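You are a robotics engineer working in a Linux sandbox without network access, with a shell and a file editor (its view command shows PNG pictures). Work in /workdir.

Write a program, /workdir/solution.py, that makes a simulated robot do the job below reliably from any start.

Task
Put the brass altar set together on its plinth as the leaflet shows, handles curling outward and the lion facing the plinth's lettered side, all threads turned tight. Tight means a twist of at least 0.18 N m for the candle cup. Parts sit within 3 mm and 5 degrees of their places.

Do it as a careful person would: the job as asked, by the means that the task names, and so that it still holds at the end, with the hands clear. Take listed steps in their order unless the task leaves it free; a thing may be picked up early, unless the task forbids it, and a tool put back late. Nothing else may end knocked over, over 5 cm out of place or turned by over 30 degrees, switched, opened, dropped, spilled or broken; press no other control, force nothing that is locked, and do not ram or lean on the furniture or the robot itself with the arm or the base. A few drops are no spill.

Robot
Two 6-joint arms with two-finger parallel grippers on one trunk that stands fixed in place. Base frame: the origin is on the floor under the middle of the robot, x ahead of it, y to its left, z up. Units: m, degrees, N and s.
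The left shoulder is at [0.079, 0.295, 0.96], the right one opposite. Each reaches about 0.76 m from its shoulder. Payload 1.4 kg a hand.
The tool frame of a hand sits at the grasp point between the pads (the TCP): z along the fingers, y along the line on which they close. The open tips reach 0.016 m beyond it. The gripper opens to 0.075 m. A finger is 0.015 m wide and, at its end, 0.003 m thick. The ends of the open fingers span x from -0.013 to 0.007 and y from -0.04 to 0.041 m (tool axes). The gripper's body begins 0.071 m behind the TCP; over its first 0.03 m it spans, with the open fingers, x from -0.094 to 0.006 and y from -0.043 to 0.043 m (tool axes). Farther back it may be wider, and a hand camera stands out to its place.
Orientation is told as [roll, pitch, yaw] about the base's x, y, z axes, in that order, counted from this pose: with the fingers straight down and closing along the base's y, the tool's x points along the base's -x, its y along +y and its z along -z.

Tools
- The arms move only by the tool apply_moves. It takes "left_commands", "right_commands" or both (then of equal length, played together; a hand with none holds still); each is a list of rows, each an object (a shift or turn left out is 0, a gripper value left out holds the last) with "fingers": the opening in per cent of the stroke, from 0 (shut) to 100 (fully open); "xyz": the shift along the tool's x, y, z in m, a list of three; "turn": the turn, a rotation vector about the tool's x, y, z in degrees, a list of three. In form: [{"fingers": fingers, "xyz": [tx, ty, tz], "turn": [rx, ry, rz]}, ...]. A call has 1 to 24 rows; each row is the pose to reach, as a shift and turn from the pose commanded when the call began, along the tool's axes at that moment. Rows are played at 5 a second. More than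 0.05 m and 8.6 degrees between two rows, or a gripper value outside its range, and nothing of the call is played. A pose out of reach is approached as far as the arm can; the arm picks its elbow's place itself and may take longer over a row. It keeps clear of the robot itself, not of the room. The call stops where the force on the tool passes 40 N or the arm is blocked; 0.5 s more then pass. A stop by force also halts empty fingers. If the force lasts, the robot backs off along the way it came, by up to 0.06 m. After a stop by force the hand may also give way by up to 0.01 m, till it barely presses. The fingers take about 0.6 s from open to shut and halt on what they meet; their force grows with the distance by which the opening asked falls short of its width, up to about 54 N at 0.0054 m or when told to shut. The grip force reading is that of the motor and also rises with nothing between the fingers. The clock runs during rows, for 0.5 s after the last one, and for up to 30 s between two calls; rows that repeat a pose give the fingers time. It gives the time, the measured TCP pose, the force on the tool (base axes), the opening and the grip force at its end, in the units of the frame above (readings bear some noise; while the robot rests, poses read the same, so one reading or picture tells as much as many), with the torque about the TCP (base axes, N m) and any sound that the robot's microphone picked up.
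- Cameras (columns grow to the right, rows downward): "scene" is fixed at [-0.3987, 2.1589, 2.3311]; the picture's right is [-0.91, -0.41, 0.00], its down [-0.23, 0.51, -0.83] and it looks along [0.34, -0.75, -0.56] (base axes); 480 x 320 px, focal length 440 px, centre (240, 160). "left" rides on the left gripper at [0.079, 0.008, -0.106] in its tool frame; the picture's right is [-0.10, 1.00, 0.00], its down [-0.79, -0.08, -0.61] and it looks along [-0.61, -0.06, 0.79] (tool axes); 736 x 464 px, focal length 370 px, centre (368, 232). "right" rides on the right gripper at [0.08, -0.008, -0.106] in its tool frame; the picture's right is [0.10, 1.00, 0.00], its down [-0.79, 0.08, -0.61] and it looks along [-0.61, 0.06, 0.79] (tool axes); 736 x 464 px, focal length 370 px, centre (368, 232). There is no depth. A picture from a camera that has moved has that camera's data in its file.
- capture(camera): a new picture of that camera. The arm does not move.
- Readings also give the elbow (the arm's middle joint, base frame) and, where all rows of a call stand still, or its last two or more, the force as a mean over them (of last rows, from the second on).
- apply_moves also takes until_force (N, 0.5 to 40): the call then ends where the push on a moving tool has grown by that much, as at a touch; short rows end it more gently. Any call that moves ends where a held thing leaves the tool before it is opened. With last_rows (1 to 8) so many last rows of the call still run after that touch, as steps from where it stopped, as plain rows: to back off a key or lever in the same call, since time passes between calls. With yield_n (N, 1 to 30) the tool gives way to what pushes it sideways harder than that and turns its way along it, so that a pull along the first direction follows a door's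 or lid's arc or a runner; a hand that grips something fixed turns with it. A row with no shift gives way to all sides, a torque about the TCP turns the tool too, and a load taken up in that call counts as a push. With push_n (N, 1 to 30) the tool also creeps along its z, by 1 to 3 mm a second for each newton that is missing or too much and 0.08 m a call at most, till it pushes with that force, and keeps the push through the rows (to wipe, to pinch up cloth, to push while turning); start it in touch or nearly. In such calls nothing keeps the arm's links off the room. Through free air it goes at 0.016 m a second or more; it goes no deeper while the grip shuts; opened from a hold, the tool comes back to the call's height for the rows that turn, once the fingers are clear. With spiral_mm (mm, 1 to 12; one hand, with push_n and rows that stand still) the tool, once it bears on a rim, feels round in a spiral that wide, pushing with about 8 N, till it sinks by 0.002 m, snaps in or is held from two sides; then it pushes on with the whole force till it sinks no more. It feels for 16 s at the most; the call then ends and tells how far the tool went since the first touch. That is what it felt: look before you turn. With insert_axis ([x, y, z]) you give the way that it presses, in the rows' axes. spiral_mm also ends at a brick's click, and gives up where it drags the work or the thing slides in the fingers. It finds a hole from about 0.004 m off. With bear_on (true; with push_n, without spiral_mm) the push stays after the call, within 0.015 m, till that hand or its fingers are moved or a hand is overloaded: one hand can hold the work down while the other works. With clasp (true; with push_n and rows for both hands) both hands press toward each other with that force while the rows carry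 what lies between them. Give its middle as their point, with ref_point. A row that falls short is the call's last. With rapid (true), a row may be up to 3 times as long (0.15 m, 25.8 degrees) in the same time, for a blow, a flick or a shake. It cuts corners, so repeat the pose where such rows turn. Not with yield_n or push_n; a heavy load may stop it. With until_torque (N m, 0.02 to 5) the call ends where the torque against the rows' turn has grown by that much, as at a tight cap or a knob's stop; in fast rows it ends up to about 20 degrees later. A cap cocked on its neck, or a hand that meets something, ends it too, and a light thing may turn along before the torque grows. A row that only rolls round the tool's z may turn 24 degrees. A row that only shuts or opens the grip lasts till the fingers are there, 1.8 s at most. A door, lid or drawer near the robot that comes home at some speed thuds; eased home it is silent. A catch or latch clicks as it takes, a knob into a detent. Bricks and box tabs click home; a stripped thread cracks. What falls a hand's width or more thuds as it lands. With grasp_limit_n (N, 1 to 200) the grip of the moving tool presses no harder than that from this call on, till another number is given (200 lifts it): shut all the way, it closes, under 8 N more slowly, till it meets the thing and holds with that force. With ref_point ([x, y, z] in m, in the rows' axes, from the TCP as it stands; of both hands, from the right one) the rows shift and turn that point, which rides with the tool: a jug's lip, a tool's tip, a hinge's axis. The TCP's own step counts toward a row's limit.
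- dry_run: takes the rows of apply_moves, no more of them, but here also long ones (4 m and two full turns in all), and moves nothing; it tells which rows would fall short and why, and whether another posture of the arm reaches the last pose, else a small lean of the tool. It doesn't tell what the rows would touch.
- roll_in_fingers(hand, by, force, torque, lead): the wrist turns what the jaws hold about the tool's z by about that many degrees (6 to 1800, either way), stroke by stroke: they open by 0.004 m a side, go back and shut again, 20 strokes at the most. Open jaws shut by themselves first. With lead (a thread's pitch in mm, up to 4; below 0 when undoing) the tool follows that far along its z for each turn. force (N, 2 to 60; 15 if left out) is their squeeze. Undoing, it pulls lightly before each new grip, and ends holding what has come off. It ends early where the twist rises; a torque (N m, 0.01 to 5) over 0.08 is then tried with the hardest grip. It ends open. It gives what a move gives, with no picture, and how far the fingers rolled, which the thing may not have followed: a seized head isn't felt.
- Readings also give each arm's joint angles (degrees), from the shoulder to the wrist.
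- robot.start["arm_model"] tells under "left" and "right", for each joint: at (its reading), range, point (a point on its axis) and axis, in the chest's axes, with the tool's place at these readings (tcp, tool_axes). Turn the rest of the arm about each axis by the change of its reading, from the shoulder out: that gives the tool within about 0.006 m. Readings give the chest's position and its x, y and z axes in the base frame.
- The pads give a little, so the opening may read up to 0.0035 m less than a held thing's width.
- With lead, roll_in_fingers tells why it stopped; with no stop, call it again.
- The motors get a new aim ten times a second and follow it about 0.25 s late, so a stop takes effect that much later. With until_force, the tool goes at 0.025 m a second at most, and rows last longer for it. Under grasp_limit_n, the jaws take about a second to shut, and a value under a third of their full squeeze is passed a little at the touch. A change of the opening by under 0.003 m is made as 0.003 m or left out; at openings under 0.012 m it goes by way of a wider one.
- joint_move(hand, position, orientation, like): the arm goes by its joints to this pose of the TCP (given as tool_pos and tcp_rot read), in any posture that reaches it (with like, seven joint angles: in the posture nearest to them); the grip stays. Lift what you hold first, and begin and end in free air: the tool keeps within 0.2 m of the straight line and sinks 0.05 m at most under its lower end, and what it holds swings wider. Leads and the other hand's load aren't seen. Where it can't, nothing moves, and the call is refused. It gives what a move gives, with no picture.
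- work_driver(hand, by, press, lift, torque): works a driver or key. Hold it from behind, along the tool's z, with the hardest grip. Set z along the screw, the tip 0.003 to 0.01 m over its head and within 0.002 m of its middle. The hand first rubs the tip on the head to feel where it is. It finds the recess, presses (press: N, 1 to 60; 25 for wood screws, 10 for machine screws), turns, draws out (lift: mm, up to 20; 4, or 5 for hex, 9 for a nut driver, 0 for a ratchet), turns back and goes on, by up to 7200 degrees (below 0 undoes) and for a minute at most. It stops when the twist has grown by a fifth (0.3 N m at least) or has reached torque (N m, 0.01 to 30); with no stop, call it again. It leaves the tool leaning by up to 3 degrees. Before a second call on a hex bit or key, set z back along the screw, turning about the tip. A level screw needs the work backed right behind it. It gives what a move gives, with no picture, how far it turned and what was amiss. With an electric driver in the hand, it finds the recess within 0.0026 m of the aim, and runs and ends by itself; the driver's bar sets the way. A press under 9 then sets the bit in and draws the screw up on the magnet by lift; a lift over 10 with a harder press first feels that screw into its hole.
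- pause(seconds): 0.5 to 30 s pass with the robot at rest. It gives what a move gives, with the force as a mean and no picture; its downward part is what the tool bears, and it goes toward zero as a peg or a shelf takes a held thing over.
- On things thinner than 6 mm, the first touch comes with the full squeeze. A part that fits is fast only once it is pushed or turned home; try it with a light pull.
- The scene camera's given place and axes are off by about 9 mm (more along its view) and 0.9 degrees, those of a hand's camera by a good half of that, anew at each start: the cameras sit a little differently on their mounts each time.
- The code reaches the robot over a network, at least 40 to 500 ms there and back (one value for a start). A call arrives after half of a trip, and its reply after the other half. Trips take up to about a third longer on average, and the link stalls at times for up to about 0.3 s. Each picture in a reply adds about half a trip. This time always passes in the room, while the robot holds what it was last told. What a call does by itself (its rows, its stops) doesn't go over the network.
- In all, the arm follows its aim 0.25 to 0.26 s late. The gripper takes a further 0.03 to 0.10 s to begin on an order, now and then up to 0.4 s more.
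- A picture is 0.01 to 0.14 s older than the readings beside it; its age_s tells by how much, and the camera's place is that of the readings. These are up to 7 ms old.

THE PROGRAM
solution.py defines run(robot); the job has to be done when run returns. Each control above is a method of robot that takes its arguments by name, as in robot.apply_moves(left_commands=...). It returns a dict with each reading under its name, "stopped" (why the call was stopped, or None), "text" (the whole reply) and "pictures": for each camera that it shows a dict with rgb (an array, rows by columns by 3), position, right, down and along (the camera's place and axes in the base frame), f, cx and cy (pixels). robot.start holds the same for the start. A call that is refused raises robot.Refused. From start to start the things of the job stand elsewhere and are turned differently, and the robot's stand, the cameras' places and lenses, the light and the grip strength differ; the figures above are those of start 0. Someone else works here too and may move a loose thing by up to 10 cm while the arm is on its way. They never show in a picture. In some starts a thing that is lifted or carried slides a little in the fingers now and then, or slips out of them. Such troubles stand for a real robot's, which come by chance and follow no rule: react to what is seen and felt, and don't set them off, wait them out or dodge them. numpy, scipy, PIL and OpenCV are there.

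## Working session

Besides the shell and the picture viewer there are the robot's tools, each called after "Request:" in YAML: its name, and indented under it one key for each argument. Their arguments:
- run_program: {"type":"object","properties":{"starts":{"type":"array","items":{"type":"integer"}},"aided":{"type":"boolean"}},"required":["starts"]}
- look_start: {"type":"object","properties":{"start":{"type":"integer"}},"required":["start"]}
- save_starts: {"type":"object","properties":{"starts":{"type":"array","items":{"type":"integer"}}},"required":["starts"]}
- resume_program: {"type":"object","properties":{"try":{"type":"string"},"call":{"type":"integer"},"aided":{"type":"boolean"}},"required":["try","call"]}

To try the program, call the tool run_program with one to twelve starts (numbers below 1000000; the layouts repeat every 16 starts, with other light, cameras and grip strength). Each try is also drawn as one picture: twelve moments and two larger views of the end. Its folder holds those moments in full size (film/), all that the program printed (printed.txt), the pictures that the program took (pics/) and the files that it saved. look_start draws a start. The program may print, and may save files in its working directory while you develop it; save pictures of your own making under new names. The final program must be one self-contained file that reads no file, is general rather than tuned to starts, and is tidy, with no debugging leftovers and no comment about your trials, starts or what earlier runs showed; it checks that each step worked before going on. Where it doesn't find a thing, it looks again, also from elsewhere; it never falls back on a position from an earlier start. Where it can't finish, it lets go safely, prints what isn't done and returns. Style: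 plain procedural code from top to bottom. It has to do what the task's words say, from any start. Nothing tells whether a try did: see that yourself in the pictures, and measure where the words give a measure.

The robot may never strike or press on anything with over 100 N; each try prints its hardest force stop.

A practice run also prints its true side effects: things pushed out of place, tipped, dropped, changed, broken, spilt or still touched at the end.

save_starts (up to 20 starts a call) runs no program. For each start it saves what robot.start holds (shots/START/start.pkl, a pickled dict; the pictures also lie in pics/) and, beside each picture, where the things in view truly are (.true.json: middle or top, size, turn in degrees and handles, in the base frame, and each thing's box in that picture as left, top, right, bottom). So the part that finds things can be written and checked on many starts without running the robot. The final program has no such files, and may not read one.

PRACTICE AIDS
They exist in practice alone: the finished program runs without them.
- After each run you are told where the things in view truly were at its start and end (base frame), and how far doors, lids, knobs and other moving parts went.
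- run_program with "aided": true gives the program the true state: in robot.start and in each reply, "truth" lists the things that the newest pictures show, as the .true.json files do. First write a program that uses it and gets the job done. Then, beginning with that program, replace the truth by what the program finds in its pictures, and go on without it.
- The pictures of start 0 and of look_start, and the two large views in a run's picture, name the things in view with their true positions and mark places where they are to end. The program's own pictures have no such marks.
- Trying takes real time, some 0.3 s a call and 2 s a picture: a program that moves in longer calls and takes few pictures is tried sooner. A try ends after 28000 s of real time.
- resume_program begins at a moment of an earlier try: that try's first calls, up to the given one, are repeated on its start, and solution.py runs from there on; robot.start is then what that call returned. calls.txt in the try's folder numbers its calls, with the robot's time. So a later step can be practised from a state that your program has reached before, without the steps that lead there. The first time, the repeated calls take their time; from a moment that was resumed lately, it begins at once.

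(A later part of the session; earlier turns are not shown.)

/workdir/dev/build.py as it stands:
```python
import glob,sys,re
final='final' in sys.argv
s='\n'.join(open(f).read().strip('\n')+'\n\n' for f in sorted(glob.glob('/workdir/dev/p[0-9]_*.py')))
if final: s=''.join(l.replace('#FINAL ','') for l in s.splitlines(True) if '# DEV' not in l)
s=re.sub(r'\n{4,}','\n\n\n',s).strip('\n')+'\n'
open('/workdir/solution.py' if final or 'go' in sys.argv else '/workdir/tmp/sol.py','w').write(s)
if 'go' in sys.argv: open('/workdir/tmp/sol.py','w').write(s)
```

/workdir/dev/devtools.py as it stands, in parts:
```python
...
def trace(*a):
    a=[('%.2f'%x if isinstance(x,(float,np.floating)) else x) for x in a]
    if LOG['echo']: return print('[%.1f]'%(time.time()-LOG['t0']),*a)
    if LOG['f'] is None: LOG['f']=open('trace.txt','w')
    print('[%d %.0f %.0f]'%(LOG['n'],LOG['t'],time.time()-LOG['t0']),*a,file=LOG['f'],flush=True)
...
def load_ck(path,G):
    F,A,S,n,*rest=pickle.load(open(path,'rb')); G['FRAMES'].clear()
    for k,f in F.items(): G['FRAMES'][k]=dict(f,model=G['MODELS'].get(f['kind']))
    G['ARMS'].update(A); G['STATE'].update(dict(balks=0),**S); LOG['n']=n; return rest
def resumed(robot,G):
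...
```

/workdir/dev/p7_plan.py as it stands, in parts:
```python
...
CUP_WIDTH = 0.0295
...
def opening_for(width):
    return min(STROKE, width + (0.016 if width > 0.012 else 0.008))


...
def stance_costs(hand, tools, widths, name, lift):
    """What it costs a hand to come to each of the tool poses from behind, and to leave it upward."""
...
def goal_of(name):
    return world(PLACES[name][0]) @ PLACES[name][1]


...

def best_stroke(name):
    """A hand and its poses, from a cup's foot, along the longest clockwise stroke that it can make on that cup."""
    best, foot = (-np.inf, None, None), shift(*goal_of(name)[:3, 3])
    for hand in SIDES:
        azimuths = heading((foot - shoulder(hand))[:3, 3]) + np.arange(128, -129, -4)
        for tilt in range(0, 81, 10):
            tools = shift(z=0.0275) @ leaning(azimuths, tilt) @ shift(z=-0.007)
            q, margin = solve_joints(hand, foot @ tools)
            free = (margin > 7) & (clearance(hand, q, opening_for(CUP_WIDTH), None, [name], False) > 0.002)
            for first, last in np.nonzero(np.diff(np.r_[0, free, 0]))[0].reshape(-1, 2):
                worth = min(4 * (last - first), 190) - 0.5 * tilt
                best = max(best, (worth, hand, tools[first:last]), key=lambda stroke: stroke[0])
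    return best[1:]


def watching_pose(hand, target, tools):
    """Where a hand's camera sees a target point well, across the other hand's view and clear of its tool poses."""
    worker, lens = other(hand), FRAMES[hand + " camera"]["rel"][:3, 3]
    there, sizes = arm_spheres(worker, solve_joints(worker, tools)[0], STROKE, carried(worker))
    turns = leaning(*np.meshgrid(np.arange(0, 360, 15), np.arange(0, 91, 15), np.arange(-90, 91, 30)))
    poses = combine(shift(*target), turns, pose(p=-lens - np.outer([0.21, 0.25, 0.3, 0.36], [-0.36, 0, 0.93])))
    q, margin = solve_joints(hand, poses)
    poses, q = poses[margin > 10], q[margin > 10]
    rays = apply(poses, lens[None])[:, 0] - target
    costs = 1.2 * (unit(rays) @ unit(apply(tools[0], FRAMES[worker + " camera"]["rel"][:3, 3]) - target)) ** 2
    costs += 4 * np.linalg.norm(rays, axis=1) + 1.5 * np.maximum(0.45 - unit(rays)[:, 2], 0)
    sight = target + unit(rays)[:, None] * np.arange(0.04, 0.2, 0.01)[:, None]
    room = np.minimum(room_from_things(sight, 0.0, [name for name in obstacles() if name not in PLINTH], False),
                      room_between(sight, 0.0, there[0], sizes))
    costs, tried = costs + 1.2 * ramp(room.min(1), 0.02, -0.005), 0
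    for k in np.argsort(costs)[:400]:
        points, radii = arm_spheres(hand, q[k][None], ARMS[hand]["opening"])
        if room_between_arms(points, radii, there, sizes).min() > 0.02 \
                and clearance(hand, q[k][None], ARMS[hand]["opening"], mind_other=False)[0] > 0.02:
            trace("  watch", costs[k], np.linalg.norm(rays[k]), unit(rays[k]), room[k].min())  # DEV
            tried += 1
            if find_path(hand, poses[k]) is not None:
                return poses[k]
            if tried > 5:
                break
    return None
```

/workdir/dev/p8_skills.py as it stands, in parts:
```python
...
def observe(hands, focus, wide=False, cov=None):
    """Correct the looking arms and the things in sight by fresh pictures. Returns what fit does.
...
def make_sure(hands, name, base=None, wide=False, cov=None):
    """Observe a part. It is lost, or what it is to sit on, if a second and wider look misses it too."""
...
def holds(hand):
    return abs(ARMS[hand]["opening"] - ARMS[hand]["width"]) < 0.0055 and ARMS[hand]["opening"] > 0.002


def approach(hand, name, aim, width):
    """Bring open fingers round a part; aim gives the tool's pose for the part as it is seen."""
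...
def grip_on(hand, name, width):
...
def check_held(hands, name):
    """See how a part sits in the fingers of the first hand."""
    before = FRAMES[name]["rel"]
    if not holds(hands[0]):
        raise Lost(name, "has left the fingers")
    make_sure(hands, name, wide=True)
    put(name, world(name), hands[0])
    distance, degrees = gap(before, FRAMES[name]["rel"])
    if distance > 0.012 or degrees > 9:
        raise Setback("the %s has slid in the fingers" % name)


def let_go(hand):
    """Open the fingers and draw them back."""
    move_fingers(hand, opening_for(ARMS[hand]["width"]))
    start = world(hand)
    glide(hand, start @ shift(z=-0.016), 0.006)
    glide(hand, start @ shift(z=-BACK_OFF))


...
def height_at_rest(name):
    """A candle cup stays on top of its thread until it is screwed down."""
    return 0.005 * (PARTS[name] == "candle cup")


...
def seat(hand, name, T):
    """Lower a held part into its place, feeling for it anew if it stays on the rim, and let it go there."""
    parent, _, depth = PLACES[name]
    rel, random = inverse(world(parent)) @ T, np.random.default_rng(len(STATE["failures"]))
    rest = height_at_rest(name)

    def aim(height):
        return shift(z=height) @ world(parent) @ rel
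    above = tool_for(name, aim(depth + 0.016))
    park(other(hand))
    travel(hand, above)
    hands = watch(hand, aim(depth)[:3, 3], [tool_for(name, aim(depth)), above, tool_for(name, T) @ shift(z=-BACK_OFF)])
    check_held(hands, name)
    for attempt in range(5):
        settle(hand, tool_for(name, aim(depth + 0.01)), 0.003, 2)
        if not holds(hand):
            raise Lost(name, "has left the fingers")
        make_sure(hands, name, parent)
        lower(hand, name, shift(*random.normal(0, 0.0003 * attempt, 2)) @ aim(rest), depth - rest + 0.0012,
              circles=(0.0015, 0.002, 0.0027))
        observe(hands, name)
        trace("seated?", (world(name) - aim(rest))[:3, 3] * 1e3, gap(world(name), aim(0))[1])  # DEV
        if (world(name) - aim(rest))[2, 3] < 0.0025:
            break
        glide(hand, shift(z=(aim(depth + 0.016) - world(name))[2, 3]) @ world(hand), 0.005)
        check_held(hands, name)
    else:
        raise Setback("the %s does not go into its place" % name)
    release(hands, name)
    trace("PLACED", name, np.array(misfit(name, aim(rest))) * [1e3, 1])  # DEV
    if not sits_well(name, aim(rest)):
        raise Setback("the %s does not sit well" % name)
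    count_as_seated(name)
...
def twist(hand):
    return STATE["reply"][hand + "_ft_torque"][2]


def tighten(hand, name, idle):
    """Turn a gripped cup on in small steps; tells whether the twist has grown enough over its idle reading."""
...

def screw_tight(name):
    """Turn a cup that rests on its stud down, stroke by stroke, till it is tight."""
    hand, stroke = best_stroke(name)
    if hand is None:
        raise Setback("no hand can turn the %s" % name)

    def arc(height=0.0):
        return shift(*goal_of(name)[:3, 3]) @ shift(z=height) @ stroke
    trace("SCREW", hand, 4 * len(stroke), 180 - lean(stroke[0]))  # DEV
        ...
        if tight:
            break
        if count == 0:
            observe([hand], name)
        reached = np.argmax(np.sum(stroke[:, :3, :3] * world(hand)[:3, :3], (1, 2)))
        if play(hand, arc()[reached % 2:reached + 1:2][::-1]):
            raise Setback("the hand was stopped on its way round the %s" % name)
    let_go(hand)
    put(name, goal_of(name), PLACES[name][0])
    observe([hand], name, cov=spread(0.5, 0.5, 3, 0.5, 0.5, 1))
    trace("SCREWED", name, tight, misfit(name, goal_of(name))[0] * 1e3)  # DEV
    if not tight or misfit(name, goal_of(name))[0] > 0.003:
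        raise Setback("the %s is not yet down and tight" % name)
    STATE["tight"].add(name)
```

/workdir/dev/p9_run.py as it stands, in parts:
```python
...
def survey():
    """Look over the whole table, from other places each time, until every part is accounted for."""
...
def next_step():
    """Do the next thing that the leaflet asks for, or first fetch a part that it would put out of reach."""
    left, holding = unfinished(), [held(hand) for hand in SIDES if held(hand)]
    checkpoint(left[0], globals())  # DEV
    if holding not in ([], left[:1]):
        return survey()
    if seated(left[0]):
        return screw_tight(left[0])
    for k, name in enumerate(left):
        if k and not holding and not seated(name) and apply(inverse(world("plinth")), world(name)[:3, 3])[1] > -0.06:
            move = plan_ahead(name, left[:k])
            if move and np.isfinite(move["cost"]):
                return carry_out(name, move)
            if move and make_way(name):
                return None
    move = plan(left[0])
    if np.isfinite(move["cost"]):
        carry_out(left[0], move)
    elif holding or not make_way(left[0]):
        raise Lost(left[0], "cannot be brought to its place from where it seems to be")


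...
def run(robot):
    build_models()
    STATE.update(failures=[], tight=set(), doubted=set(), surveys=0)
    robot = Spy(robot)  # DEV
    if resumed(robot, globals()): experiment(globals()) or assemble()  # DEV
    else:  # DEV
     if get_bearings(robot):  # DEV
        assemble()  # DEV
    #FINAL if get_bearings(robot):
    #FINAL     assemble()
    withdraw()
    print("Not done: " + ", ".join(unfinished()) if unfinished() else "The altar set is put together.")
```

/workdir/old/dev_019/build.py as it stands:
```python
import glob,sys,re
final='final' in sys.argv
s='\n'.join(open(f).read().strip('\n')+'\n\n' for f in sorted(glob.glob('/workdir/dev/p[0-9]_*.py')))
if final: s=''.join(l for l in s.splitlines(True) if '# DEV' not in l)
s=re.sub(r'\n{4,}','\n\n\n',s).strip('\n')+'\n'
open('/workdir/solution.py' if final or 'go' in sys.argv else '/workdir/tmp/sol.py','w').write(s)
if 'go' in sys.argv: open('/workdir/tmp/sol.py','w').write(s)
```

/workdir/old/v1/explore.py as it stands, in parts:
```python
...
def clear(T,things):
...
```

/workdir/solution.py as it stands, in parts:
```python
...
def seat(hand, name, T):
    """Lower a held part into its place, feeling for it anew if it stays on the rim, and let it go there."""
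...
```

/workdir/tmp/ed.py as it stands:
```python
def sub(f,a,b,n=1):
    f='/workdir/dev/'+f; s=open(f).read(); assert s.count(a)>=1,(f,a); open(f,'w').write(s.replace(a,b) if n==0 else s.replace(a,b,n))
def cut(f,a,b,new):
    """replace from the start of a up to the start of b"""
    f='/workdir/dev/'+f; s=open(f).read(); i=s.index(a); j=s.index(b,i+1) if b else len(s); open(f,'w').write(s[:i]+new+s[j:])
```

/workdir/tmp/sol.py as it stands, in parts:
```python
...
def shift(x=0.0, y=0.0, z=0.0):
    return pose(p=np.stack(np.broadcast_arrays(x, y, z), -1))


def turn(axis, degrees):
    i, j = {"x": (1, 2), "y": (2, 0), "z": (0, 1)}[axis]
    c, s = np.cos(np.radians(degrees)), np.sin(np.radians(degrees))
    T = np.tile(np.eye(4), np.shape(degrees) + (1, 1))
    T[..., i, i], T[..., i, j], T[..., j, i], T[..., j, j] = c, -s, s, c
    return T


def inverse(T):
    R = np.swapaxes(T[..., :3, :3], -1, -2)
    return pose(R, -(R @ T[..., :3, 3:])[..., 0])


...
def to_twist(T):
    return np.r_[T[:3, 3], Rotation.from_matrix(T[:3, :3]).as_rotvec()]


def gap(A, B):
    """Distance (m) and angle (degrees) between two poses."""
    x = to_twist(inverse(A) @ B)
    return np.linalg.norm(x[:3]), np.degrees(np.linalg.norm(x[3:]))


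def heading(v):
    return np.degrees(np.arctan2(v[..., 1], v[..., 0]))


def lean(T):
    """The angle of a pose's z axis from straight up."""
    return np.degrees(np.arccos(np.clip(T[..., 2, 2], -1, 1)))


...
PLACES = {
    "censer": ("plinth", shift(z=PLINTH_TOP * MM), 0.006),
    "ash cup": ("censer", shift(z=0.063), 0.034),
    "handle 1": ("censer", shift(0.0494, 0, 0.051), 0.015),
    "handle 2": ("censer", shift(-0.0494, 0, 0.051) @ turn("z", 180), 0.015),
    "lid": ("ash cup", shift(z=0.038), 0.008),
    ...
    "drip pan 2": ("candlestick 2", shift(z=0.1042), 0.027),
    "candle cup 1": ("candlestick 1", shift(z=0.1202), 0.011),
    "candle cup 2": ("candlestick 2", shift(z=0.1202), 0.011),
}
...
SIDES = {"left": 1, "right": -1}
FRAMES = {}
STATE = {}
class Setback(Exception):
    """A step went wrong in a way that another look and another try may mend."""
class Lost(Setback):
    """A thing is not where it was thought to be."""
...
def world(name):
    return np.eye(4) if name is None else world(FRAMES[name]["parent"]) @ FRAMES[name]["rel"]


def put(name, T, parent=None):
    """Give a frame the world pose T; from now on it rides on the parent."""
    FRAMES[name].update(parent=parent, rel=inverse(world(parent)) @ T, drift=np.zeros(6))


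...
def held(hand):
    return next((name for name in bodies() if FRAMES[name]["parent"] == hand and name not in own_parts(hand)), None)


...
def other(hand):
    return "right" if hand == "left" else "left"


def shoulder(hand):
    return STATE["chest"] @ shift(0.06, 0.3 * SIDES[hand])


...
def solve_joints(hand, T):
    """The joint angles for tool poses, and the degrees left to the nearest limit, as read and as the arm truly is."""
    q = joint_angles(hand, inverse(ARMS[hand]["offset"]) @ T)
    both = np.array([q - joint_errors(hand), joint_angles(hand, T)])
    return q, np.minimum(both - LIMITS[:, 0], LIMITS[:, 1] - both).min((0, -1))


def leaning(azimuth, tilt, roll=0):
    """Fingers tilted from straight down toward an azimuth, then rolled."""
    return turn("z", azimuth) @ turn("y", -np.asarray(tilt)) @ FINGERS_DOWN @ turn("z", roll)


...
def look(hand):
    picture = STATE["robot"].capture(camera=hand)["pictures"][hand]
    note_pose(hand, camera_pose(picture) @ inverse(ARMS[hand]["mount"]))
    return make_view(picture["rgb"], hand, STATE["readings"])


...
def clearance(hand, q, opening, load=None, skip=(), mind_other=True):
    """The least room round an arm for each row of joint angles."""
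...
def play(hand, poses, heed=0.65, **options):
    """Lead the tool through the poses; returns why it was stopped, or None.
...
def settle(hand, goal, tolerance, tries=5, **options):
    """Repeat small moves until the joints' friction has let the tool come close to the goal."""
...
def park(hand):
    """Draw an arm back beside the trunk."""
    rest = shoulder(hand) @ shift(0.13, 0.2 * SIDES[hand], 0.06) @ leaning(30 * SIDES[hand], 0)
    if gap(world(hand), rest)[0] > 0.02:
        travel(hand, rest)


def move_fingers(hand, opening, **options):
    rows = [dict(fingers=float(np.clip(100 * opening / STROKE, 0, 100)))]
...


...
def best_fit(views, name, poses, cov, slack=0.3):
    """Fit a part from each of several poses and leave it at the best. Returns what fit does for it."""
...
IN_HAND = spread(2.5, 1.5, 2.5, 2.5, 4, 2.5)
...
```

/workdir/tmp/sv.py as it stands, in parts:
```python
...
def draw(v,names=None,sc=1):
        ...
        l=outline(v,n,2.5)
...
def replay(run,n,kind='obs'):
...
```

View /workdir/tmp/m.png

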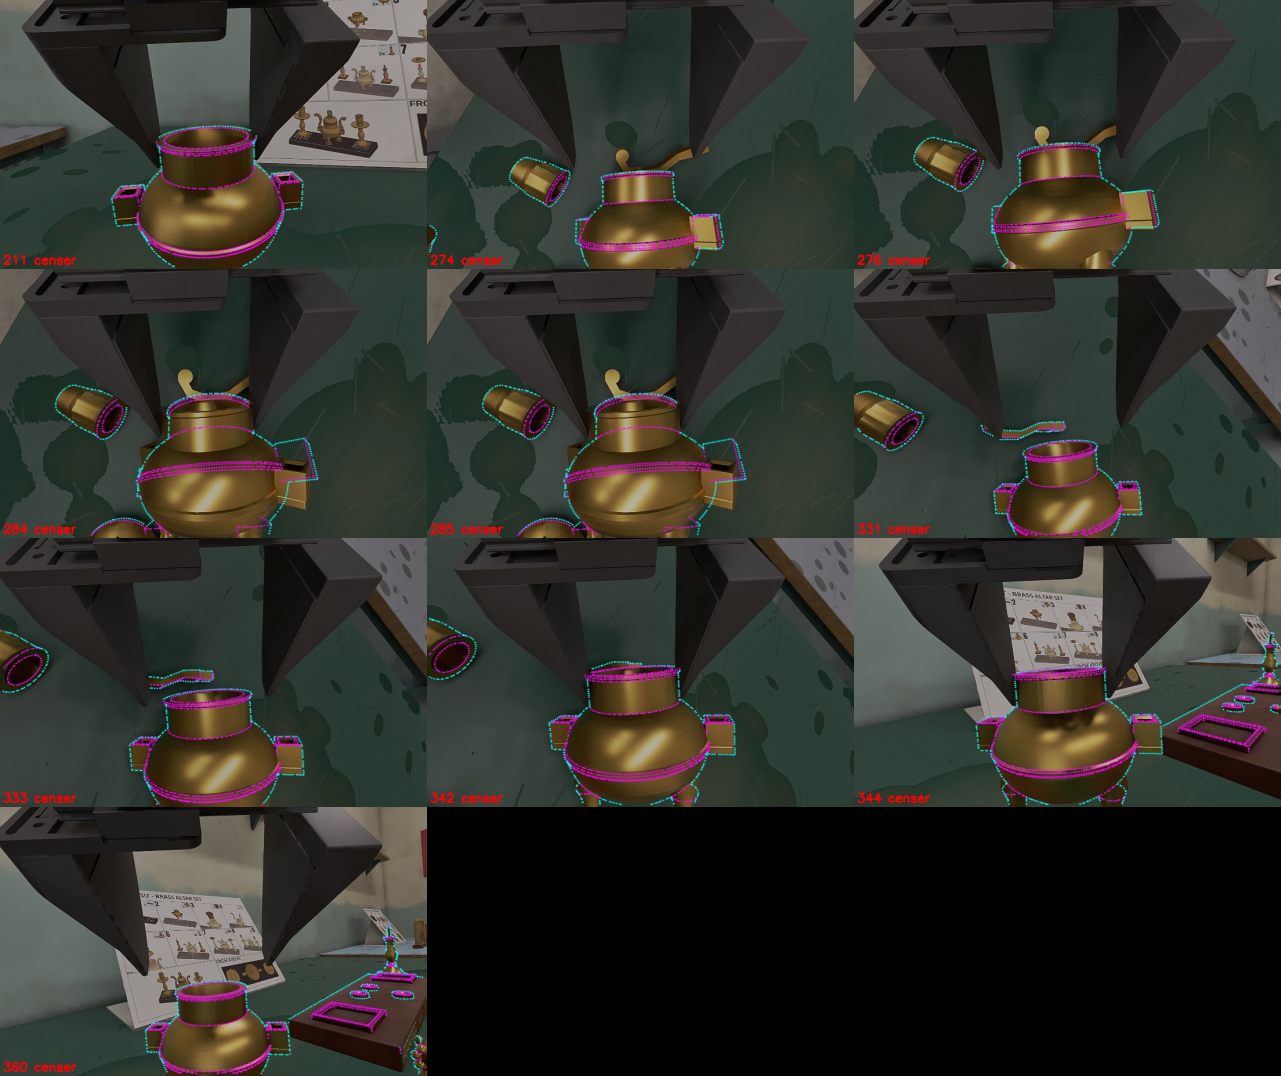

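```bash
cd /workdir && cat dev/p6_scene.py
```

```text
# ---------------------------------------------------------------- finding the furniture

CELL = 0.004
CELLS = np.stack(np.meshgrid(np.arange(0.16, 0.96, CELL), np.arange(-0.8, 0.8, CELL), indexing="ij"), -1)
JOINT_SPREAD = np.eye(6) * np.radians(1.3) ** 2
ARM_SPREAD = np.diag(np.radians([0.7, 0.3, 0.3, 4, 3, 4]) ** 2)
MOUNT_SPREAD = spread(6, 4, 6, 0.5, 0.5, 0.5)
ON_TABLE = spread(15, 15, 0.02, 0.02, 0.02, 5)
PLINTH = ["plinth", "rings"]


def table_map(views, paint, height, bias=0.0):
    """How much each cell of a level plane over the table looks like a material, over all views that show it."""
    points, total, count = np.dstack([CELLS, np.full(CELLS.shape[:2], table_height() + height)]), 0.0, 0.3
    for view in each(views):
        u = pixels(view, points)
        seen = in_picture(u) * (1.0 - sample(cover(view, own_parts(view["hand"]), 4), u))
        total, count = total + seen * (sample(view["paints"][paint], u) / 255 - bias), count + seen
    return np.float32(total / count)


def match_boxes(chart, boxes, yaws, allowed=True):
    """The pose on the table where boxes (x0, x1, y0, y1, weight) gather the highest weighted mean from a map."""
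    span = np.arange(-0.24, 0.241, CELL)
    best = (-np.inf, None)
    for yaw in yaws:
        x, y, _ = apply(turn("z", -yaw), np.stack(np.meshgrid(span, span, [0], indexing="ij"), -1)[:, :, 0]).T / MM
        masks = [((x > x0) & (x < x1) & (y > y0) & (y < y1), weight) for x0, x1, y0, y1, weight in boxes]
        score = cv2.filter2D(chart, -1, sum(weight * mask.T / mask.sum() for mask, weight in masks),
                             borderType=cv2.BORDER_CONSTANT) - 1 + allowed
        at = CELLS.reshape(-1, 2)[score.argmax()]
        best = max(best, (score.max(), shift(*at) @ turn("z", yaw)), key=lambda match: match[0])
    return best


def sight_plinth(views):
    """Pairs of a view and the plinth's pose in it, without trusting the views to agree.

    The rings tell the lettered side from the back."""
    boxes = [(-175, 175, -55, 55, 1.3), (-195, 195, -75, 75, -0.6)]
    rough, sightings = match_boxes(table_map(views, "wood", PLINTH_TOP * MM), boxes, range(-180, 0, 4))[1], ([], [])
    priors, near = {"plinth": spread(8, 8, 14, 2, 2, 2)}, np.linalg.norm(CELLS - rough[:2, 3], axis=2) < 0.07
    for view in views:
        chart = table_map([view], "wood", PLINTH_TOP * MM, 0.35)
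        T = match_boxes(chart, boxes[:1], heading(rough[:, 0]) + np.arange(-10, 11, 2), near)[1]
        for k in (0, 1):
            put("plinth", world("table") @ T @ turn("z", 180 * k), "table")
            for scale in (1, 0.3):
                seek([view], PLINTH, priors, scale)
            found = fit([view], PLINTH, priors)
            trace("  sight", view["hand"], k, np.array(list(found.values())).ravel())  # DEV
            if found["plinth"][0] > 0.75 and found["rings"][0] > 0.45 and min(f[1] for f in found.values()) > 28:
                sightings[k].append((view, world("plinth")))
    return max(sightings, key=len)


def find_plinth(views, priors):
    """Find the plinth; the frames in priors are corrected along. Returns the views that show it well."""
    sightings = [pair for hand in SIDES for pair in sight_plinth([view for view in views if view["hand"] == hand])]
    good, priors = [view for view, _ in sightings], {**priors, "plinth": ON_TABLE * 4}
    if len({view["hand"] for view in good}) < 2:
        raise Setback("the plinth is not seen by both hands")
    seen = np.mean([T for _, T in sightings], 0)
    put("plinth", shift(*seen[:2, 3], table_height()) @ turn("z", heading(seen[:, 0])), "table")
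    for view, (_, seen) in zip(each(good), sightings):
        hand = view["hand"]
        view["slack"] = np.radians(solve_joints(hand, world("plinth") @ inverse(seen) @ world(hand))[0] - joints(hand))
    stage(STATE["readings"])
    for slack in (2.0, 1.0, 0.5, 0.3):
        found = fit(good, PLINTH, priors, (2.5, 1.6), slack)
    trace("plinth", len(good), np.array(list(found.values())).ravel())  # DEV
    if agreement(found) < 0.5:
        raise Setback("the views of the plinth do not agree")
    return good


def find_furniture(views):
    """The table's top, the leaflet and the block that is screwed to the table."""
    green = cv2.morphologyEx(np.uint8(table_map(views, "green", 0) > 0.6), cv2.MORPH_OPEN, np.ones((7, 7), np.uint8))
    patches = cv2.findContours(green, cv2.RETR_EXTERNAL, cv2.CHAIN_APPROX_SIMPLE)[0]
    rim = np.vstack([patch for patch in patches if cv2.contourArea(patch) * CELL ** 2 > 0.02])
    STATE["top"] = CELLS[tuple(cv2.convexHull(rim)[:, 0, ::-1].T)]
    card = [(-97, -60, -210, 210, 1.5), (-130, -101, -210, 210, -1), (-97, -70, -250, 250, -0.5)]
    bar = [(-45, 45, -15, 15, 1.6), (-55, 55, -32, 32, -1.4)]
    free = (np.abs((CELLS - world("plinth")[:2, 3]) @ world("plinth")[:2, :2]) > [0.19, 0.075]).any(-1)
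    for kind, height, boxes in (("leaflet", 0, card), ("block", 0.018, bar)):
        chart = table_map(views, MODELS[kind]["paint"], height) * free
        score, T = match_boxes(chart, boxes, range(-176, 181, 4))
        trace(kind, score, T[:2, 3], heading(T[:, 0]))  # DEV
        if score > 0.25:
            add_frame(kind, "table", T, kind)


def inside_table(points):
    """How far points lie within the table's edge."""
    return -polygon_distance(STATE["top"], points[..., 0], points[..., 1])


# ---------------------------------------------------------------- finding the parts


def missing():
    return [name for name in PARTS if name not in FRAMES]


def support_along(origin, ray, height):
    """Where a ray comes to a height over what lies under it: the plinth or the table."""
    for level in (PLINTH_TOP * MM, 0):
        point = origin + ray * (table_height() + level + height - origin[2]) / min(ray[2], -0.05)
        if level == 0 or (np.abs(apply(inverse(world("plinth")), point)[:2]) < [0.175, 0.055]).all():
            return point - height * UP


def hidden_in(view):
    return cover(view, [name for name in bodies() if name not in ("plinth", "leaflet")], 2)


def blobs(view, paint, hidden):
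    """The pixels of each patch of a material that no known thing accounts for."""
    mask = cv2.morphologyEx(np.uint8(view["paints"][paint] > 128), cv2.MORPH_CLOSE, np.ones((3, 3), np.uint8))
    mask = cv2.morphologyEx(mask & (1 - hidden), cv2.MORPH_OPEN, np.ones((3, 3), np.uint8))
    count, labels, stats, _ = cv2.connectedComponentsWithStats(mask)
    return [np.argwhere(labels == k)[:, ::-1] for k in range(1, count) if stats[k, 4] > 150]


def likenesses(view, blob, hidden, kind):
    """For each way that a kind of part can lie: how well its silhouette can match a blob, and its pose then."""
    model, C, middle, found = MODELS[kind], eye(view), blob.mean(0), []
    ray = C[:3, :3] @ pixel_ray(view["lens"], middle)
    for rest in model["rests"]:
        height = apply(rest, model["centre"])[2]
        foot = support_along(C[:3, 3], ray, height)
        cell = 0.004 * view["lens"][0] / apply(inverse(C), foot + height * UP)[2]
        if cell < 1.5 or inside_table(foot[None])[0] < -0.015:
            continue
        outline_area = cv2.contourArea(cv2.convexHull(np.float32(pixels(view, apply(shift(*foot) @ rest, model["hull"])))))
        if not 0.45 < cv2.contourArea(cv2.convexHull(np.float32(blob))) / outline_area < 1.7:
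            continue
        size, grid = 48, middle + cell * (np.stack(np.mgrid[:48, :48], -1) - 23.5)
        shown = (sample(hidden, grid) == 0) & in_picture(grid)
        poses = shift(*foot) @ headings(kind, rest)
        u = project(view["lens"], apply(inverse(C) @ poses, model["skin"][::1 + len(model["skin"]) // 1500]))

        def raster(points):
            k = np.clip((points - middle) / cell + size / 2, 0, size - 1).astype(int)
            filled = np.zeros((len(points), size, size), bool)
            filled[np.arange(len(points))[:, None], k[..., 0], k[..., 1]] = True
            return filled & shown
        wanted = raster(blob[None])
        filled = raster(u).reshape(len(u), -1)
        offset = middle - filled @ grid.reshape(-1, 2) / (filled.sum(1)[:, None] + 1e-6)
        filled = raster(u + offset[:, None])
        overlap = (filled & wanted).sum((1, 2)) / ((filled | wanted).sum((1, 2)) + 10)
        k = overlap.argmax()
        ray_to_centre = C[:3, :3] @ pixel_ray(view["lens"], middle + offset[k])
        unusual = lean(rest) > 1 and height > min(apply(R, model["centre"])[2] for R in model["rests"]) + 0.5 * MM
        T = shift(*support_along(C[:3, 3], ray_to_centre, height) - foot) @ poses[k]
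        found.append((overlap[k] - 0.08 * unusual, kind, T))
    return found


def overlap_depth(kind, T, names):
    """How deep a part at a pose would stick in the named things."""
    return -room_from_things(apply(T, MODELS[kind]["skin"][::3]), 0.0, names, furniture=False).min()


def best_fit(views, name, poses, cov, slack=0.3):
    """Fit a part from each of several poses and leave it at the best. Returns what fit does for it."""
    results, parent = [], FRAMES[name]["parent"]
    for T in poses:
        put(name, T, parent)
        seek(views, [name], {name: cov}, tries=300, rounds=5)
        found = fit([dict(view) for view in views], [name], {name: cov}, slack=slack)[name]
        results.append((found[0] + found[2], found, world(name)))
    _, found, T = max(results, key=lambda result: result[0])
    put(name, T, parent)
    return found


def settle_heading(views, name):
    """Tell the front of the lid and of the censer from their other sides."""
    turns = {"lid": np.arange(0, 360, 30), "censer": np.array([0, 180])}.get(name)
    if turns is not None:
        best_fit(views, name, world(name) @ turn("z", turns), spread(1.5, 1.5, 1.5, 0.5, 0.5, 8))


def guesses_from(views):
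    """Kinds and poses of missing parts that would account for patches in the views, the likeliest first."""
    guesses, wanted = [], {PARTS[name] for name in missing()}
    for view in each(views):
        hidden = hidden_in(view)
        for paint in ("brass", "copper"):
            kinds = [kind for kind in FOLDS if MODELS[kind]["paint"] == paint and kind in wanted]
            for blob in blobs(view, paint, hidden) if kinds else []:
                found = [like for kind in kinds for like in likenesses(view, blob, hidden, kind)]
                guesses += [like for like in found if like[0] > max(0.45, max(like[0] for like in found) - 0.12)]
    return sorted(guesses, key=lambda guess: -guess[0])


def alike(kind, A, B):
    centre = MODELS[kind]["centre"]
    turns = np.sum((A @ symmetries(kind))[:, :3, :3] * B[:3, :3], (1, 2))
    return np.linalg.norm(apply(A, centre) - apply(B, centre)) < 0.025 and turns.max() > 1 + 2 * np.cos(np.radians(25))


def vacant(kind, T):
    """Whether a part could lie there, for all that is known."""
    centre = apply(T, MODELS[kind]["centre"])
    others = [apply(world(name), FRAMES[name]["model"]["centre"]) for name in PARTS if name in FRAMES]
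    return overlap_depth(kind, T, obstacles()) < 0.005 and all(np.linalg.norm(c - centre) > 0.02 for c in others)


def identify(views):
    """Look in the views for the parts whose place is not known, and add those that are found."""
    before = None
    while missing() and missing() != before:
        before, tried, results = missing(), [], []
        for overlap, kind, T in guesses_from(views):
            rivals = [score for score, _, P in results if np.linalg.norm((P - T)[:3, 3]) < 0.03]
            if any(k == kind and alike(kind, T, P) for k, P in tried) or not vacant(kind, T) \
                    or max(rivals, default=0) > overlap + 1.75:
                continue
            tried.append((kind, T))
            add_frame("guess", "table", np.eye(4), kind)
            share, count, inner = best_fit(views, "guess", [T], spread(6, 6, 2, 2, 2, 8))
            trace("  try", kind, overlap, lean(T), T[:2, 3], share, count, inner)  # DEV
            if share > 0.5 and count > 25:
                results.append((share + inner + overlap, kind, world("guess")))
            del FRAMES["guess"]
        for score, kind, T in sorted(results, key=lambda result: -result[0]):
            name = next((name for name in missing() if PARTS[name] == kind), None)
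            if name and vacant(kind, T) and score > max(result[0] for result in results) - 0.6:
                add_frame(name, "table", inverse(world("table")) @ T, kind)
                settle_heading(views, name)


def lay_down(name):
    """Take a part to lie exactly in its nearest rest pose on the table, if it is close to that."""
    T, model = world(name), FRAMES[name]["model"]
    rest = max(model["rests"], key=lambda rest: (symmetries(PARTS[name])[:, :3, :3] @ rest[2, :3] @ T[2, :3]).max())
    down = max(symmetries(PARTS[name])[:, :3, :3] @ rest[2, :3], key=lambda down: down @ T[2, :3])
    centre, height = apply(T, model["centre"]), table_height() + apply(rest, model["centre"])[2]
    if down @ T[2, :3] > np.cos(np.radians(12)) and abs(centre[2] - height) < 0.008:
        R = Rotation.align_vectors([UP], [T[:3, :3] @ down])[0].as_matrix() @ T[:3, :3]
        put(name, pose(R, np.r_[centre[:2], height] - R @ model["centre"]), "table")


def known():
    return [name for name in PARTS if name in FRAMES]


def agreement(found):
    """The share of all outer edge points that a fit found."""
    return sum(share * count for share, count, _ in found.values()) / (sum(f[1] for f in found.values()) + 20)


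def lock_on(view, names):
    """Correct one view's joint angles until the named things lie where it shows them; tells whether they do."""
    hand, results = view["hand"], []
    errors = FRAMES[hand]["drift"]
    for scale in (0.05, 0.5, 1.0):
        trial = dict(view, slack=view["slack"] * (scale < 0.1))
        seek([trial], names, {hand: JOINT_SPREAD}, scale)
        trial["slack"], FRAMES[hand]["drift"] = trial["slack"] + FRAMES[hand]["drift"] - errors, errors
        results.append((agreement(fit([trial], names, {}, slack=1.0)), trial["slack"]))
        if results[-1][0] > 0.75:
            break
    share, view["slack"] = max(results, key=lambda result: result[0])
    trace("  lock", hand, share, np.degrees(view["slack"]))  # DEV
    view["slack"] = view["slack"] * (share > 0.5)
    return share > 0.5


def calibrate(views):
    """Find the cameras' mounts, the joints' errors, the furniture and the parts from a round of views."""
    for hand in SIDES:
        own, mount = [view for view in views if view["hand"] == hand], {hand + " camera": MOUNT_SPREAD}
        seek(own[:3], own_parts(hand)[:2], mount)
        fit(own, own_parts(hand)[:2], mount)
    add_frame("plinth", "table", np.eye(4), "plinth")
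    add_frame("rings", "plinth", np.eye(4), "rings")
    priors = {"left arm": ARM_SPREAD, "right arm": ARM_SPREAD, "table": spread(0.01, 0.01, 15, 0.01, 0.01, 0.01)}
    good = find_plinth(views, priors)
    find_furniture(views)
    for last in (False, False, True):
        identify(views if last else good)
        for name in known():
            lay_down(name)
        free = {**priors, "plinth": ON_TABLE, **{name: spread(15, 15, 0.4, 0.7, 0.7, 5) for name in known()}}
        fit(good, known() + PLINTH, free, (4.0, 2.5, 1.6), 0.3)
        good = good if last else [view for view in views if lock_on(view, known() + PLINTH)]
        found = fit(good, known() + PLINTH, free, (1.6, 0.9), 0.3)
        trace("calibrated", len(good), joint_errors("left"), joint_errors("right"), np.array([f[0] for f in found.values()]))  # DEV
        for name in known():
            if not last and (found[name][0] < 0.85 or found[name][1] < 60):
                del FRAMES[name]
    find_furniture(views)
    for name in obstacles():
        put(name, world(name), FRAMES[name]["parent"])


# ---------------------------------------------------------------- looking round

# Where a hand looks from: ahead of and outward from its shoulder, and the azimuth and tilt of its fingers.
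LOOKOUTS = [(0.17, 0.17, 10, 0), (0.33, 0.17, 10, 22), (0.34, -0.05, 0, 22),
            (0.18, -0.05, 0, 0), (0.18, -0.24, -10, 2), (0.33, -0.25, -10, 22)]


def look_round(hand, attempt=0):
    """Views of the table from one hand; each attempt takes them from somewhat different places."""
    side, random, views = SIDES[hand], np.random.default_rng(attempt), []
    park(other(hand))
    for x, y, azimuth, tilt in LOOKOUTS + min(attempt, 2) * random.uniform(-1, 1, (6, 4)) * [0.025, 0.05, 12, 5]:
        goal = shoulder(hand) @ shift(x, side * y, 0.04) @ leaning(side * azimuth, tilt)
        q, margin = solve_joints(hand, goal)
        if margin > 0 and clearance(hand, q[None], ARMS[hand]["opening"], carried(hand))[0] > 0.015:
            travel(hand, goal)
            views.append(look(hand))
    return views
```

```bash
cd /workdir && sed -n '/^\[253 /,/^\[344 /p;/^\[383 /,/^\[516 /p' runs/029_start20/trace.txt | grep -v -e '  lock' -e '  try' -e '  see' | cut -c1-120 | awk '/lower/{n++; if (n%3) next} {print}' | head -90
```

```text
[253 373 639] PLACED handle 1 [0.6  1.34]
[253 373 639] CK handle 2
[253 373 642] MOVE handle 2 left place 1.86 9.00 10.02 80.17
[265 394 660] grasp error [-0.32  0.5   0.13 -0.06 -0.02 -0.01]
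[266 396 662] closed 7.20 9.00 60.30
[269 403 674]   watch 2.27 0.30 [-0.36 -0.81  0.47] -0.00
[277 417 701]   lower [-0.13 -1.26 21.83] 0.74 0.58 [-1.3, -0.4, 0.9]
[280 420 704]   lower [ 0.24  0.51 16.32] 0.30 0.23 [0.0, 0.1, 0.8]
[283 422 709]   lower [ 1.52  0.51 16.01] 4.72 1.22 [-2.7, -0.2, 1.2]
[286 431 725]   lower [-0.38  0.09 13.31] 2.06 0.17 [-0.3, -0.8, -1.0]
[291 434 733] seated? [ 0.37  0.38 11.02] 1.76
[297 442 753]   lower [-0.78 -0.25 24.76] 0.00 0.55 [0.9, -0.2, 0.5]
[300 447 758]   lower [-0.81 -0.82 18.67] -0.02 0.31 [-1.2, -0.2, 1.2]
[303 450 762]   lower [-0.92  0.04 15.66] -0.26 0.19 [-0.8, 0.8, 1.1]
[306 452 767]   lower [ 2.82  0.62 15.71] 4.99 1.01 [-1.7, -1.6, 0.2]
[309 461 784]   lower [ 0.74  0.11 13.47] 3.69 0.49 [-1.3, -0.6, 0.3]
[312 462 790] seated? [ 0.87  0.51 11.93] 0.84
[320 474 815]   lower [-0.65 -0.21 21.96] -0.11 0.21 [-0.9, 0.0, 0.2]
[323 477 818]   lower [-0.32 -0.15 16.12] 0.14 0.11 [-1.9, 0.2, 0.6]
[326 480 823]   lower [ 1.57 -0.07 13.7 ] 3.72 0.94 [-3.9, 0.4, 2.9]
[329 484 834]   lower [-0.59  0.65  6.74] -0.47 0.96 [-2.8, 0.0, 1.2]
[332 487 839]   lower [-0.29 -0.03  1.76] 0.56 0.27 [-3.3, -0.2, 3.0]
[335 492 850]   lower [ 2.23 -0.13  2.87] 5.35 0.85 [-3.8, -0.2, 2.5]
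[339 495 861] seated? [0.66 0.64 0.2 ] 0.40
[383 563 972] PLACED lid [0.72 0.43]
[383 563 972] CK candlestick 1
[383 563 973] MOVE candlestick 1 right place 0.53 25.00 39.88 39.92
[394 587 994] grasp error [ 0.96 -0.02  0.52  0.08  0.13  0.17]
[395 588 995] closed 24.70 25.00 59.90
[398 595 1006]   watch 1.34 0.25 [-0.81  0.36  0.47] 0.01
[406 610 1031]   lower [-0.64 -1.36 13.35] -0.48 0.42 [-0.1, 1.0, -2.5]
[409 613 1035]   lower [-0.38 -0.14  8.94] -0.39 0.23 [-2.3, 0.2, -3.3]
[412 616 1039]   lower [0.6  0.73 4.52] 1.39 0.08 [-1.3, -1.2, 1.1]
[415 618 1044]   lower [-0.04  2.08  3.42] 4.60 0.57 [-2.2, -1.8, 7.0]
[418 627 1061]   lower [0.06 2.08 3.63] 4.60 0.62 [-1.9, -2.2, 5.6]
[421 628 1066] seated? [1.1  1.3  4.97] 0.57
[428 638 1085]   lower [-1.29 -1.28 13.59] -0.57 0.78 [0.6, -0.1, -3.5]
[431 640 1088]   lower [0.43 0.12 8.81] 0.32 0.31 [-1.4, -1.2, -3.3]
[434 643 1091]   lower [0.52 0.65 4.31] 1.65 0.43 [-0.2, -0.6, -2.2]
[437 648 1101]   lower [0.11 1.42 3.32] 4.90 0.37 [-2.2, -1.9, 5.6]
[442 654 1117] seated? [1.45 1.63 5.19] 0.40
[447 658 1139]   lower [ 0.08  0.31 20.84] 0.00 0.43 [-0.3, 0.1, -3.3]
[450 668 1143]   lower [-0.9  -1.23 13.8 ] 0.07 0.51 [-3.0, -1.0, -3.2]
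[453 671 1147]   lower [ 0.52 -0.04  9.23] 0.91 0.28 [0.5, 0.9, -1.8]
[456 674 1150]   lower [ 1.14 -1.08  3.95] 1.17 0.22 [-2.9, -1.8, -1.4]
[459 676 1156]   lower [-0.06  1.35  2.66] 4.20 0.34 [-6.6, -6.4, 6.7]
[462 685 1172]   lower [0.27 1.76 3.15] 4.61 0.62 [-1.9, -3.8, 7.7]
[465 686 1177] seated? [1.26 1.6  5.34] 0.74
[474 700 1202]   lower [ 0.04  0.2  15.88] 2.47 0.45 [-0.4, -0.3, -1.9]
[477 703 1205]   lower [ 0.33 -0.03  9.62] 0.14 0.20 [0.0, -0.4, -1.7]
[480 706 1208]   lower [-0.38  0.39  4.43] 0.88 0.27 [-1.4, -0.5, 0.8]
[483 708 1214]   lower [-0.78  1.78  3.2 ] 4.40 0.62 [-4.7, -2.9, 6.0]
[486 717 1231]   lower [-1.01  3.01  3.41] 4.09 0.89 [-1.7, -1.4, 6.3]
[489 718 1236] seated? [1.92 2.06 5.89] 0.71
[496 731 1261]   lower [ 0.43 -0.88 12.54] -0.43 0.68 [2.6, 1.2, -4.2]
[499 734 1264]   lower [ 1.   -0.13 10.13] 1.61 0.28 [0.7, 0.9, -2.5]
[502 737 1267]   lower [ 0.05 -0.55  4.94] 0.02 0.28 [0.4, 0.1, -2.0]
[505 739 1271]   lower [ 0.12 -0.98 -0.74] 0.33 0.12 [-2.3, -0.3, -1.0]
[508 742 1278]   lower [ 0.42  1.25 -2.05] 4.20 0.72 [-4.6, -2.6, 6.1]
[511 743 1283] seated? [ 0.46 -0.09  0.64] 0.46
```

```bash
cd /workdir && cat > tmp/t31.py <<'E'
from sv import *
views,focus,_=replay('029_start16',284)
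hand=FRAMES[focus]['parent']; before=FRAMES[focus]['rel']
t=time.time()
pivots = world(hand) @ shift(z=0.007) @ turn("y", np.array([-50,-35,-20,-10,10,20,35,50])) @ shift(z=-0.007) @ before
print(best_fit(views, focus, pivots, 4*IN_HAND), gap(before,FRAMES[focus]['rel']), np.degrees(to_twist(FRAMES[focus]['rel']@inverse(before))[3:]), time.time()-t)
cv2.imwrite('/workdir/tmp/m.png',draw(views[0])[::-1,::-1])
E
cd tmp && python3 t31.py; sed -n '/^def seek/,/^def look/p' ../dev/p4_vision.py | head -120
```

```text
(np.float64(0.7981651376146789), np.int64(324), np.float64(0.8126626192541196)) (np.float64(0.0398621149590552), np.float64(25.27232148721129)) [  4.9  -24.72   1.84] 1.2213833332061768
def seek(views, names, priors, scale=1.0, tries=600, rounds=7):
    """Move the frames in priors (name: covariance) till the bodies' outlines enclose their colours: wide and rough."""
    free, parts = list(priors), []
    for view in each(views):
        for name in names:
            line = outline(view, name, 6.0)
            if line and line["outer"].sum() > 3:
                p, u, normal = (line[key][line["outer"]] for key in ("p", "u", "normal"))
                parts.append((paint_of(view, name), u, normal, pixel_motion(view, name, p, free).reshape(2 * len(p), -1)))
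    if not parts:
        return
    cov, drift = block_diag(*priors.values()), np.concatenate([FRAMES[name]["drift"] for name in free])
    random, mean, info, cov = np.random.default_rng(0), 0 * drift, np.linalg.inv(cov), cov * scale ** 2
    motion = np.vstack([part[3] for part in parts])
    for _ in range(rounds):
        width = np.clip(0.5 * np.sqrt(np.mean(np.sum(motion @ cov * motion, 1))), 1.5, 8.0)
        x = mean + random.standard_normal((tries, len(mean))) @ np.linalg.cholesky(cov).T
        x[0] = mean
        score = -0.002 * np.sum((x + drift) @ info * (x + drift), 1)
        for paint, u, normal, m in parts:
            soft, at = cv2.GaussianBlur(paint, (0, 0), 0.6 * width), u + (x @ m.T).reshape(tries, -1, 2)
            score += (sample(soft, at - width * normal) - sample(soft, at + width * normal)).sum(1) * 2 / len(motion)
        best = x[np.argsort(-score)[:tries // 15]]
        mean, cov = best[:tries // 60].mean(0), 0.8 * np.cov(best.T) + 0.2 * cov
    nudge_all(free, mean)


def fit(views, names, priors, widths=(3.0, 1.6, 0.9), slack=0.001):
    """Move the frames in priors till the bodies' edges lie on the pictures' edges.

    Each view may also correct its arm's joints by about slack degrees, and each outline may be a little bolder or
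    leaner. Returns for each body the share of its outer edge points that were found, their number, and the share
    of all its edge points."""
    free, slacks = list(priors), np.radians(np.repeat(slack * np.ones(len(views)), 6))
    for width in widths:
        rows, bold = [], []
        for k, view in enumerate(each(views)):
            for name in names:
                line = outline(view, name, max(2.5, width))
                if line:
                    J = np.einsum("ij,ijk->ik", line["normal"], pixel_motion(view, name, line["p"], free + [view["hand"]]))
                    J = np.hstack([J[:, :-6], np.kron(np.eye(len(views))[k], J[:, -6:])])
                    offset, weight = edge_candidates(view, name, line, int(3 * width) + 1)
                    scale = MM * view["lens"][0] / line["depth"][:, None]
                    rows.append((J, offset, weight, line["outer"], scale, np.full(len(J), names.index(name))))
                    bold.append((0.3 + 0.15 * scale) * line["outer"][:, None])
        if not rows:
            return {name: (0.0, 0, 0.0) for name in names}
        J, offset, weight, outer, scale, owner = (np.concatenate(column) for column in zip(*rows))
        J = np.hstack([J, block_diag(*bold)])
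        info = np.linalg.inv(block_diag(*priors.values(), np.diag(slacks ** 2), np.eye(len(bold))))
        drift = np.concatenate([FRAMES[name]["drift"] for name in free] + [view["slack"] for view in views])
        drift, x = np.r_[drift, np.zeros(len(bold))], np.zeros(len(info))
        for _ in range(8):
            belief = weight * np.exp(-0.5 * ((offset - (J @ x)[:, None]) / width) ** 2)
            total = belief.sum(1)
            aim = (belief * offset).sum(1) / (total + 1e-9)
            trust = total / (total + 0.25) / ((1.5 * width) ** 2 + 2 * scale[:, 0] ** 2)
            x = np.linalg.solve(J.T @ (J * trust[:, None]) + info, J.T @ (trust * aim) - info @ drift)
        for view, part in zip(views, x[6 * len(free):-len(bold)].reshape(-1, 6)):
            view["slack"] = view["slack"] + part
        nudge_all(free, x[:6 * len(free)])
    miss = np.abs(offset - (J @ x)[:, None])
    hit = (weight * (miss < np.maximum(1.3, 0.7 * scale))).max(1) > np.where(outer, 0.3, 0.2)
    return {name: (hit[outer & (owner == k)].sum() / (np.sum(outer & (owner == k)) + 3), np.sum(outer & (owner == k)),
                   hit[owner == k].sum() / (np.sum(owner == k) + 3)) for k, name in enumerate(names)}
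```

```bash
cd /workdir && python3 - <<'E'
import sys; sys.path.insert(0,'tmp')
from ed import *
cut('p7_plan.py','def best_stroke(name):','def watching_pose','''def best_stroke(name):
    """A hand, its poses from a cup's foot along its longest clockwise stroke, and the one at which it comes and goes."""
    best, foot = (-np.inf, None, None, None), shift(*goal_of(name)[:3, 3])
    for hand in SIDES:
        azimuths = heading((foot - shoulder(hand))[:3, 3]) + np.arange(128, -129, -4)
        for tilt in range(0, 81, 10):
            tools = shift(z=0.0275) @ leaning(azimuths, tilt) @ shift(z=-0.007)
            q, margin = solve_joints(hand, foot @ tools)
            free = (margin > 7) & (clearance(hand, q, opening_for(CUP_WIDTH), None, [name], False) > 0.002)
            costs = stance_costs(hand, foot @ tools, np.full(len(tools), CUP_WIDTH), name, 0.0)
            for first, last in np.nonzero(np.diff(np.r_[0, free, 0]))[0].reshape(-1, 2):
                entry = np.argmin(costs[first:last] + 0.001 * np.arange(last - first))
                worth = min(4 * (last - first), 190) - 0.5 * tilt - 30 * costs[first + entry]
                best = max(best, (worth, hand, tools[first:last], entry), key=lambda stroke: stroke[0])
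    return best[1:]


''')
cut('p8_skills.py','def screw_tight(name):','    put(name, goal_of(name), PLACES[name][0])\n    observe','''def swing(hand, arc, end):
    """Lead open fingers round a cup, along the poses of an arc, to the one with the index end."""
    now = np.argmax(np.sum(arc[:, :3, :3] * world(hand)[:3, :3], (1, 2)))
    if play(hand, arc[np.arange(end, now, 2 if now > end else -2)[::-1] if now != end else [end]]):
        raise Setback("the %s hand was stopped on its way round a candle cup" % hand)


def screw_tight(name):
    """Turn a cup that rests on its stud down, stroke by stroke, till it is tight."""
    hand, stroke, entry = best_stroke(name)
    if hand is None:
        raise Setback("no hand can turn the %s" % name)

    def arc(height=0.0):
        return shift(*goal_of(name)[:3, 3]) @ shift(z=height) @ stroke
    trace("SCREW", hand, 4 * len(stroke), 180 - lean(stroke[0]), entry)  # DEV
    park(other(hand))
    approach(hand, name, lambda: arc()[entry], CUP_WIDTH)
    idle, tight = [0.04], False
    for count in range(2400 // (4 * len(stroke)) + 3):
        swing(hand, arc(), 0)
        if count < 2:
            observe([hand], name)
        settle(hand, arc()[0], 0.0015, 3)
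        grip_on(hand, name, CUP_WIDTH)
        if play(hand, arc(-0.001)[2::2], until_torque=0.12):
            tight = tighten(hand, name, np.median(idle))
        else:
            idle.append(twist(hand))
        trace("  stroke", count, idle[-1], STATE["reply"][hand + "_ft_force"])  # DEV
        move_fingers(hand, opening_for(CUP_WIDTH))
        if tight:
            break
    swing(hand, arc(), entry)
    let_go(hand)
''')
sub('p8_skills.py','''    """See how a part sits in the fingers of the first hand."""
    before = FRAMES[name]["rel"]
    if not holds(hands[0]):
        raise Lost(name, "has left the fingers")
    make_sure(hands, name, wide=True)
    put(name, world(name), hands[0])
''','''    """See how a part sits in the fingers of the first hand; a heavy one may have swung round between them."""
    hand, before = hands[0], FRAMES[name]["rel"]
    if not holds(hand):
        raise Lost(name, "has left the fingers")
    try:
        make_sure(hands, name, wide=True)
    except Lost:
        swung = shift(z=0.007) @ turn("y", np.array([-50, -35, -22, -10, 10, 22, 35, 50])) @ shift(z=-0.007)
        if best_fit([look(hand)], name, world(hand) @ swung @ before, 4 * IN_HAND)[0] < 0.6:
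            put(name, world(hand) @ before, hand)
            raise
    put(name, world(name), hand)
''')
sub('p8_skills.py','''    rest = height_at_rest(name)

    def aim''','''    rest, miss = height_at_rest(name), np.zeros(2)

    def aim''')
sub('p8_skills.py','''shift(*random.normal(0, 0.0003 * attempt, 2)) @ aim(rest)''','''shift(*random.normal(-miss, 0.0002 * attempt)) @ aim(rest)''')
sub('p8_skills.py','''        if (world(name) - aim(rest))[2, 3] < 0.0025:
            break
''','''        off = (world(name) - aim(rest))[:3, 3]
        if off[2] < 0.0025:
            break
        miss = np.clip(0.7 * miss + 0.6 * off[:2], -0.0015, 0.0015)
''')
sub('p8_skills.py','''np.random.default_rng(len(STATE["failures"]))''','''STATE["random"]''')
sub('p9_run.py','''STATE.update(failures=[], tight=set(), doubted=set(), surveys=0)''','''STATE.update(failures=[], tight=set(), doubted=set(), surveys=0, random=np.random.default_rng(0))''')
sub('p9_run.py','''    if holding not in ([], left[:1]):
        return survey()
''','''    if holding not in ([], left[:1]) or any(held(hand) and not holds(hand) for hand in SIDES):
        return survey()
''')
sub('devtools.py',"dict(balks=0),**S","dict(balks=0,random=np.random.default_rng(0)),**S")
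E
cat > tmp/t30.py <<'E'
from sv import *
for run,n,name in (('029_start34',653,'candle cup 2'),('029_start34',500,'candle cup 1'),('029_start20',854,'candle cup 2'),('029_start31',819,'candle cup 2'),('029_start16',915,'candle cup 1'),('029_start16',1032,'candle cup 2')):
    FRAMES.clear(); replay(run,n,'ck')
    t=time.time();hand,stroke,entry=best_stroke(name)
    foot=shift(*goal_of(name)[:3,3])
    print(hand,4*len(stroke),180-lean(stroke[0]),entry,[solve_joints(hand,foot@stroke[entry]@shift(z=-back))[1] for back in (0,0.024,0.055)],time.time()-t)
E
cd tmp; python3 t30.py
```

```text
left 156 30.0 12 [np.float64(43.799818523291556), np.float64(40.48480857580109), np.float64(35.778248335654816)] 0.25815677642822266
right 148 40.0 7 [np.float64(46.84649455042906), np.float64(43.30880668877726), np.float64(38.25239925253276)] 0.33890724182128906
left 172 19.99999999999997 19 [np.float64(34.81345255828646), np.float64(30.96943199536014), np.float64(25.612818117789416)] 0.24899625778198242
left 196 19.99999999999997 21 [np.float64(38.045667719897), np.float64(34.00838159051789), np.float64(28.459928577447954)] 0.33123064041137695
right 132 80.0 8 [np.float64(46.28882143232165), np.float64(44.39365978937745), np.float64(41.74262107282462)] 0.23486590385437012
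left 148 40.0 7 [np.float64(43.76876857119369), np.float64(43.20338941151282), np.float64(38.22816673375767)] 0.37198376655578613
```

```bash
cd /workdir
python3 dev/build.py go && python3 -c "import ast;ast.parse(open('solution.py').read())"
```

```text
(no output)
```

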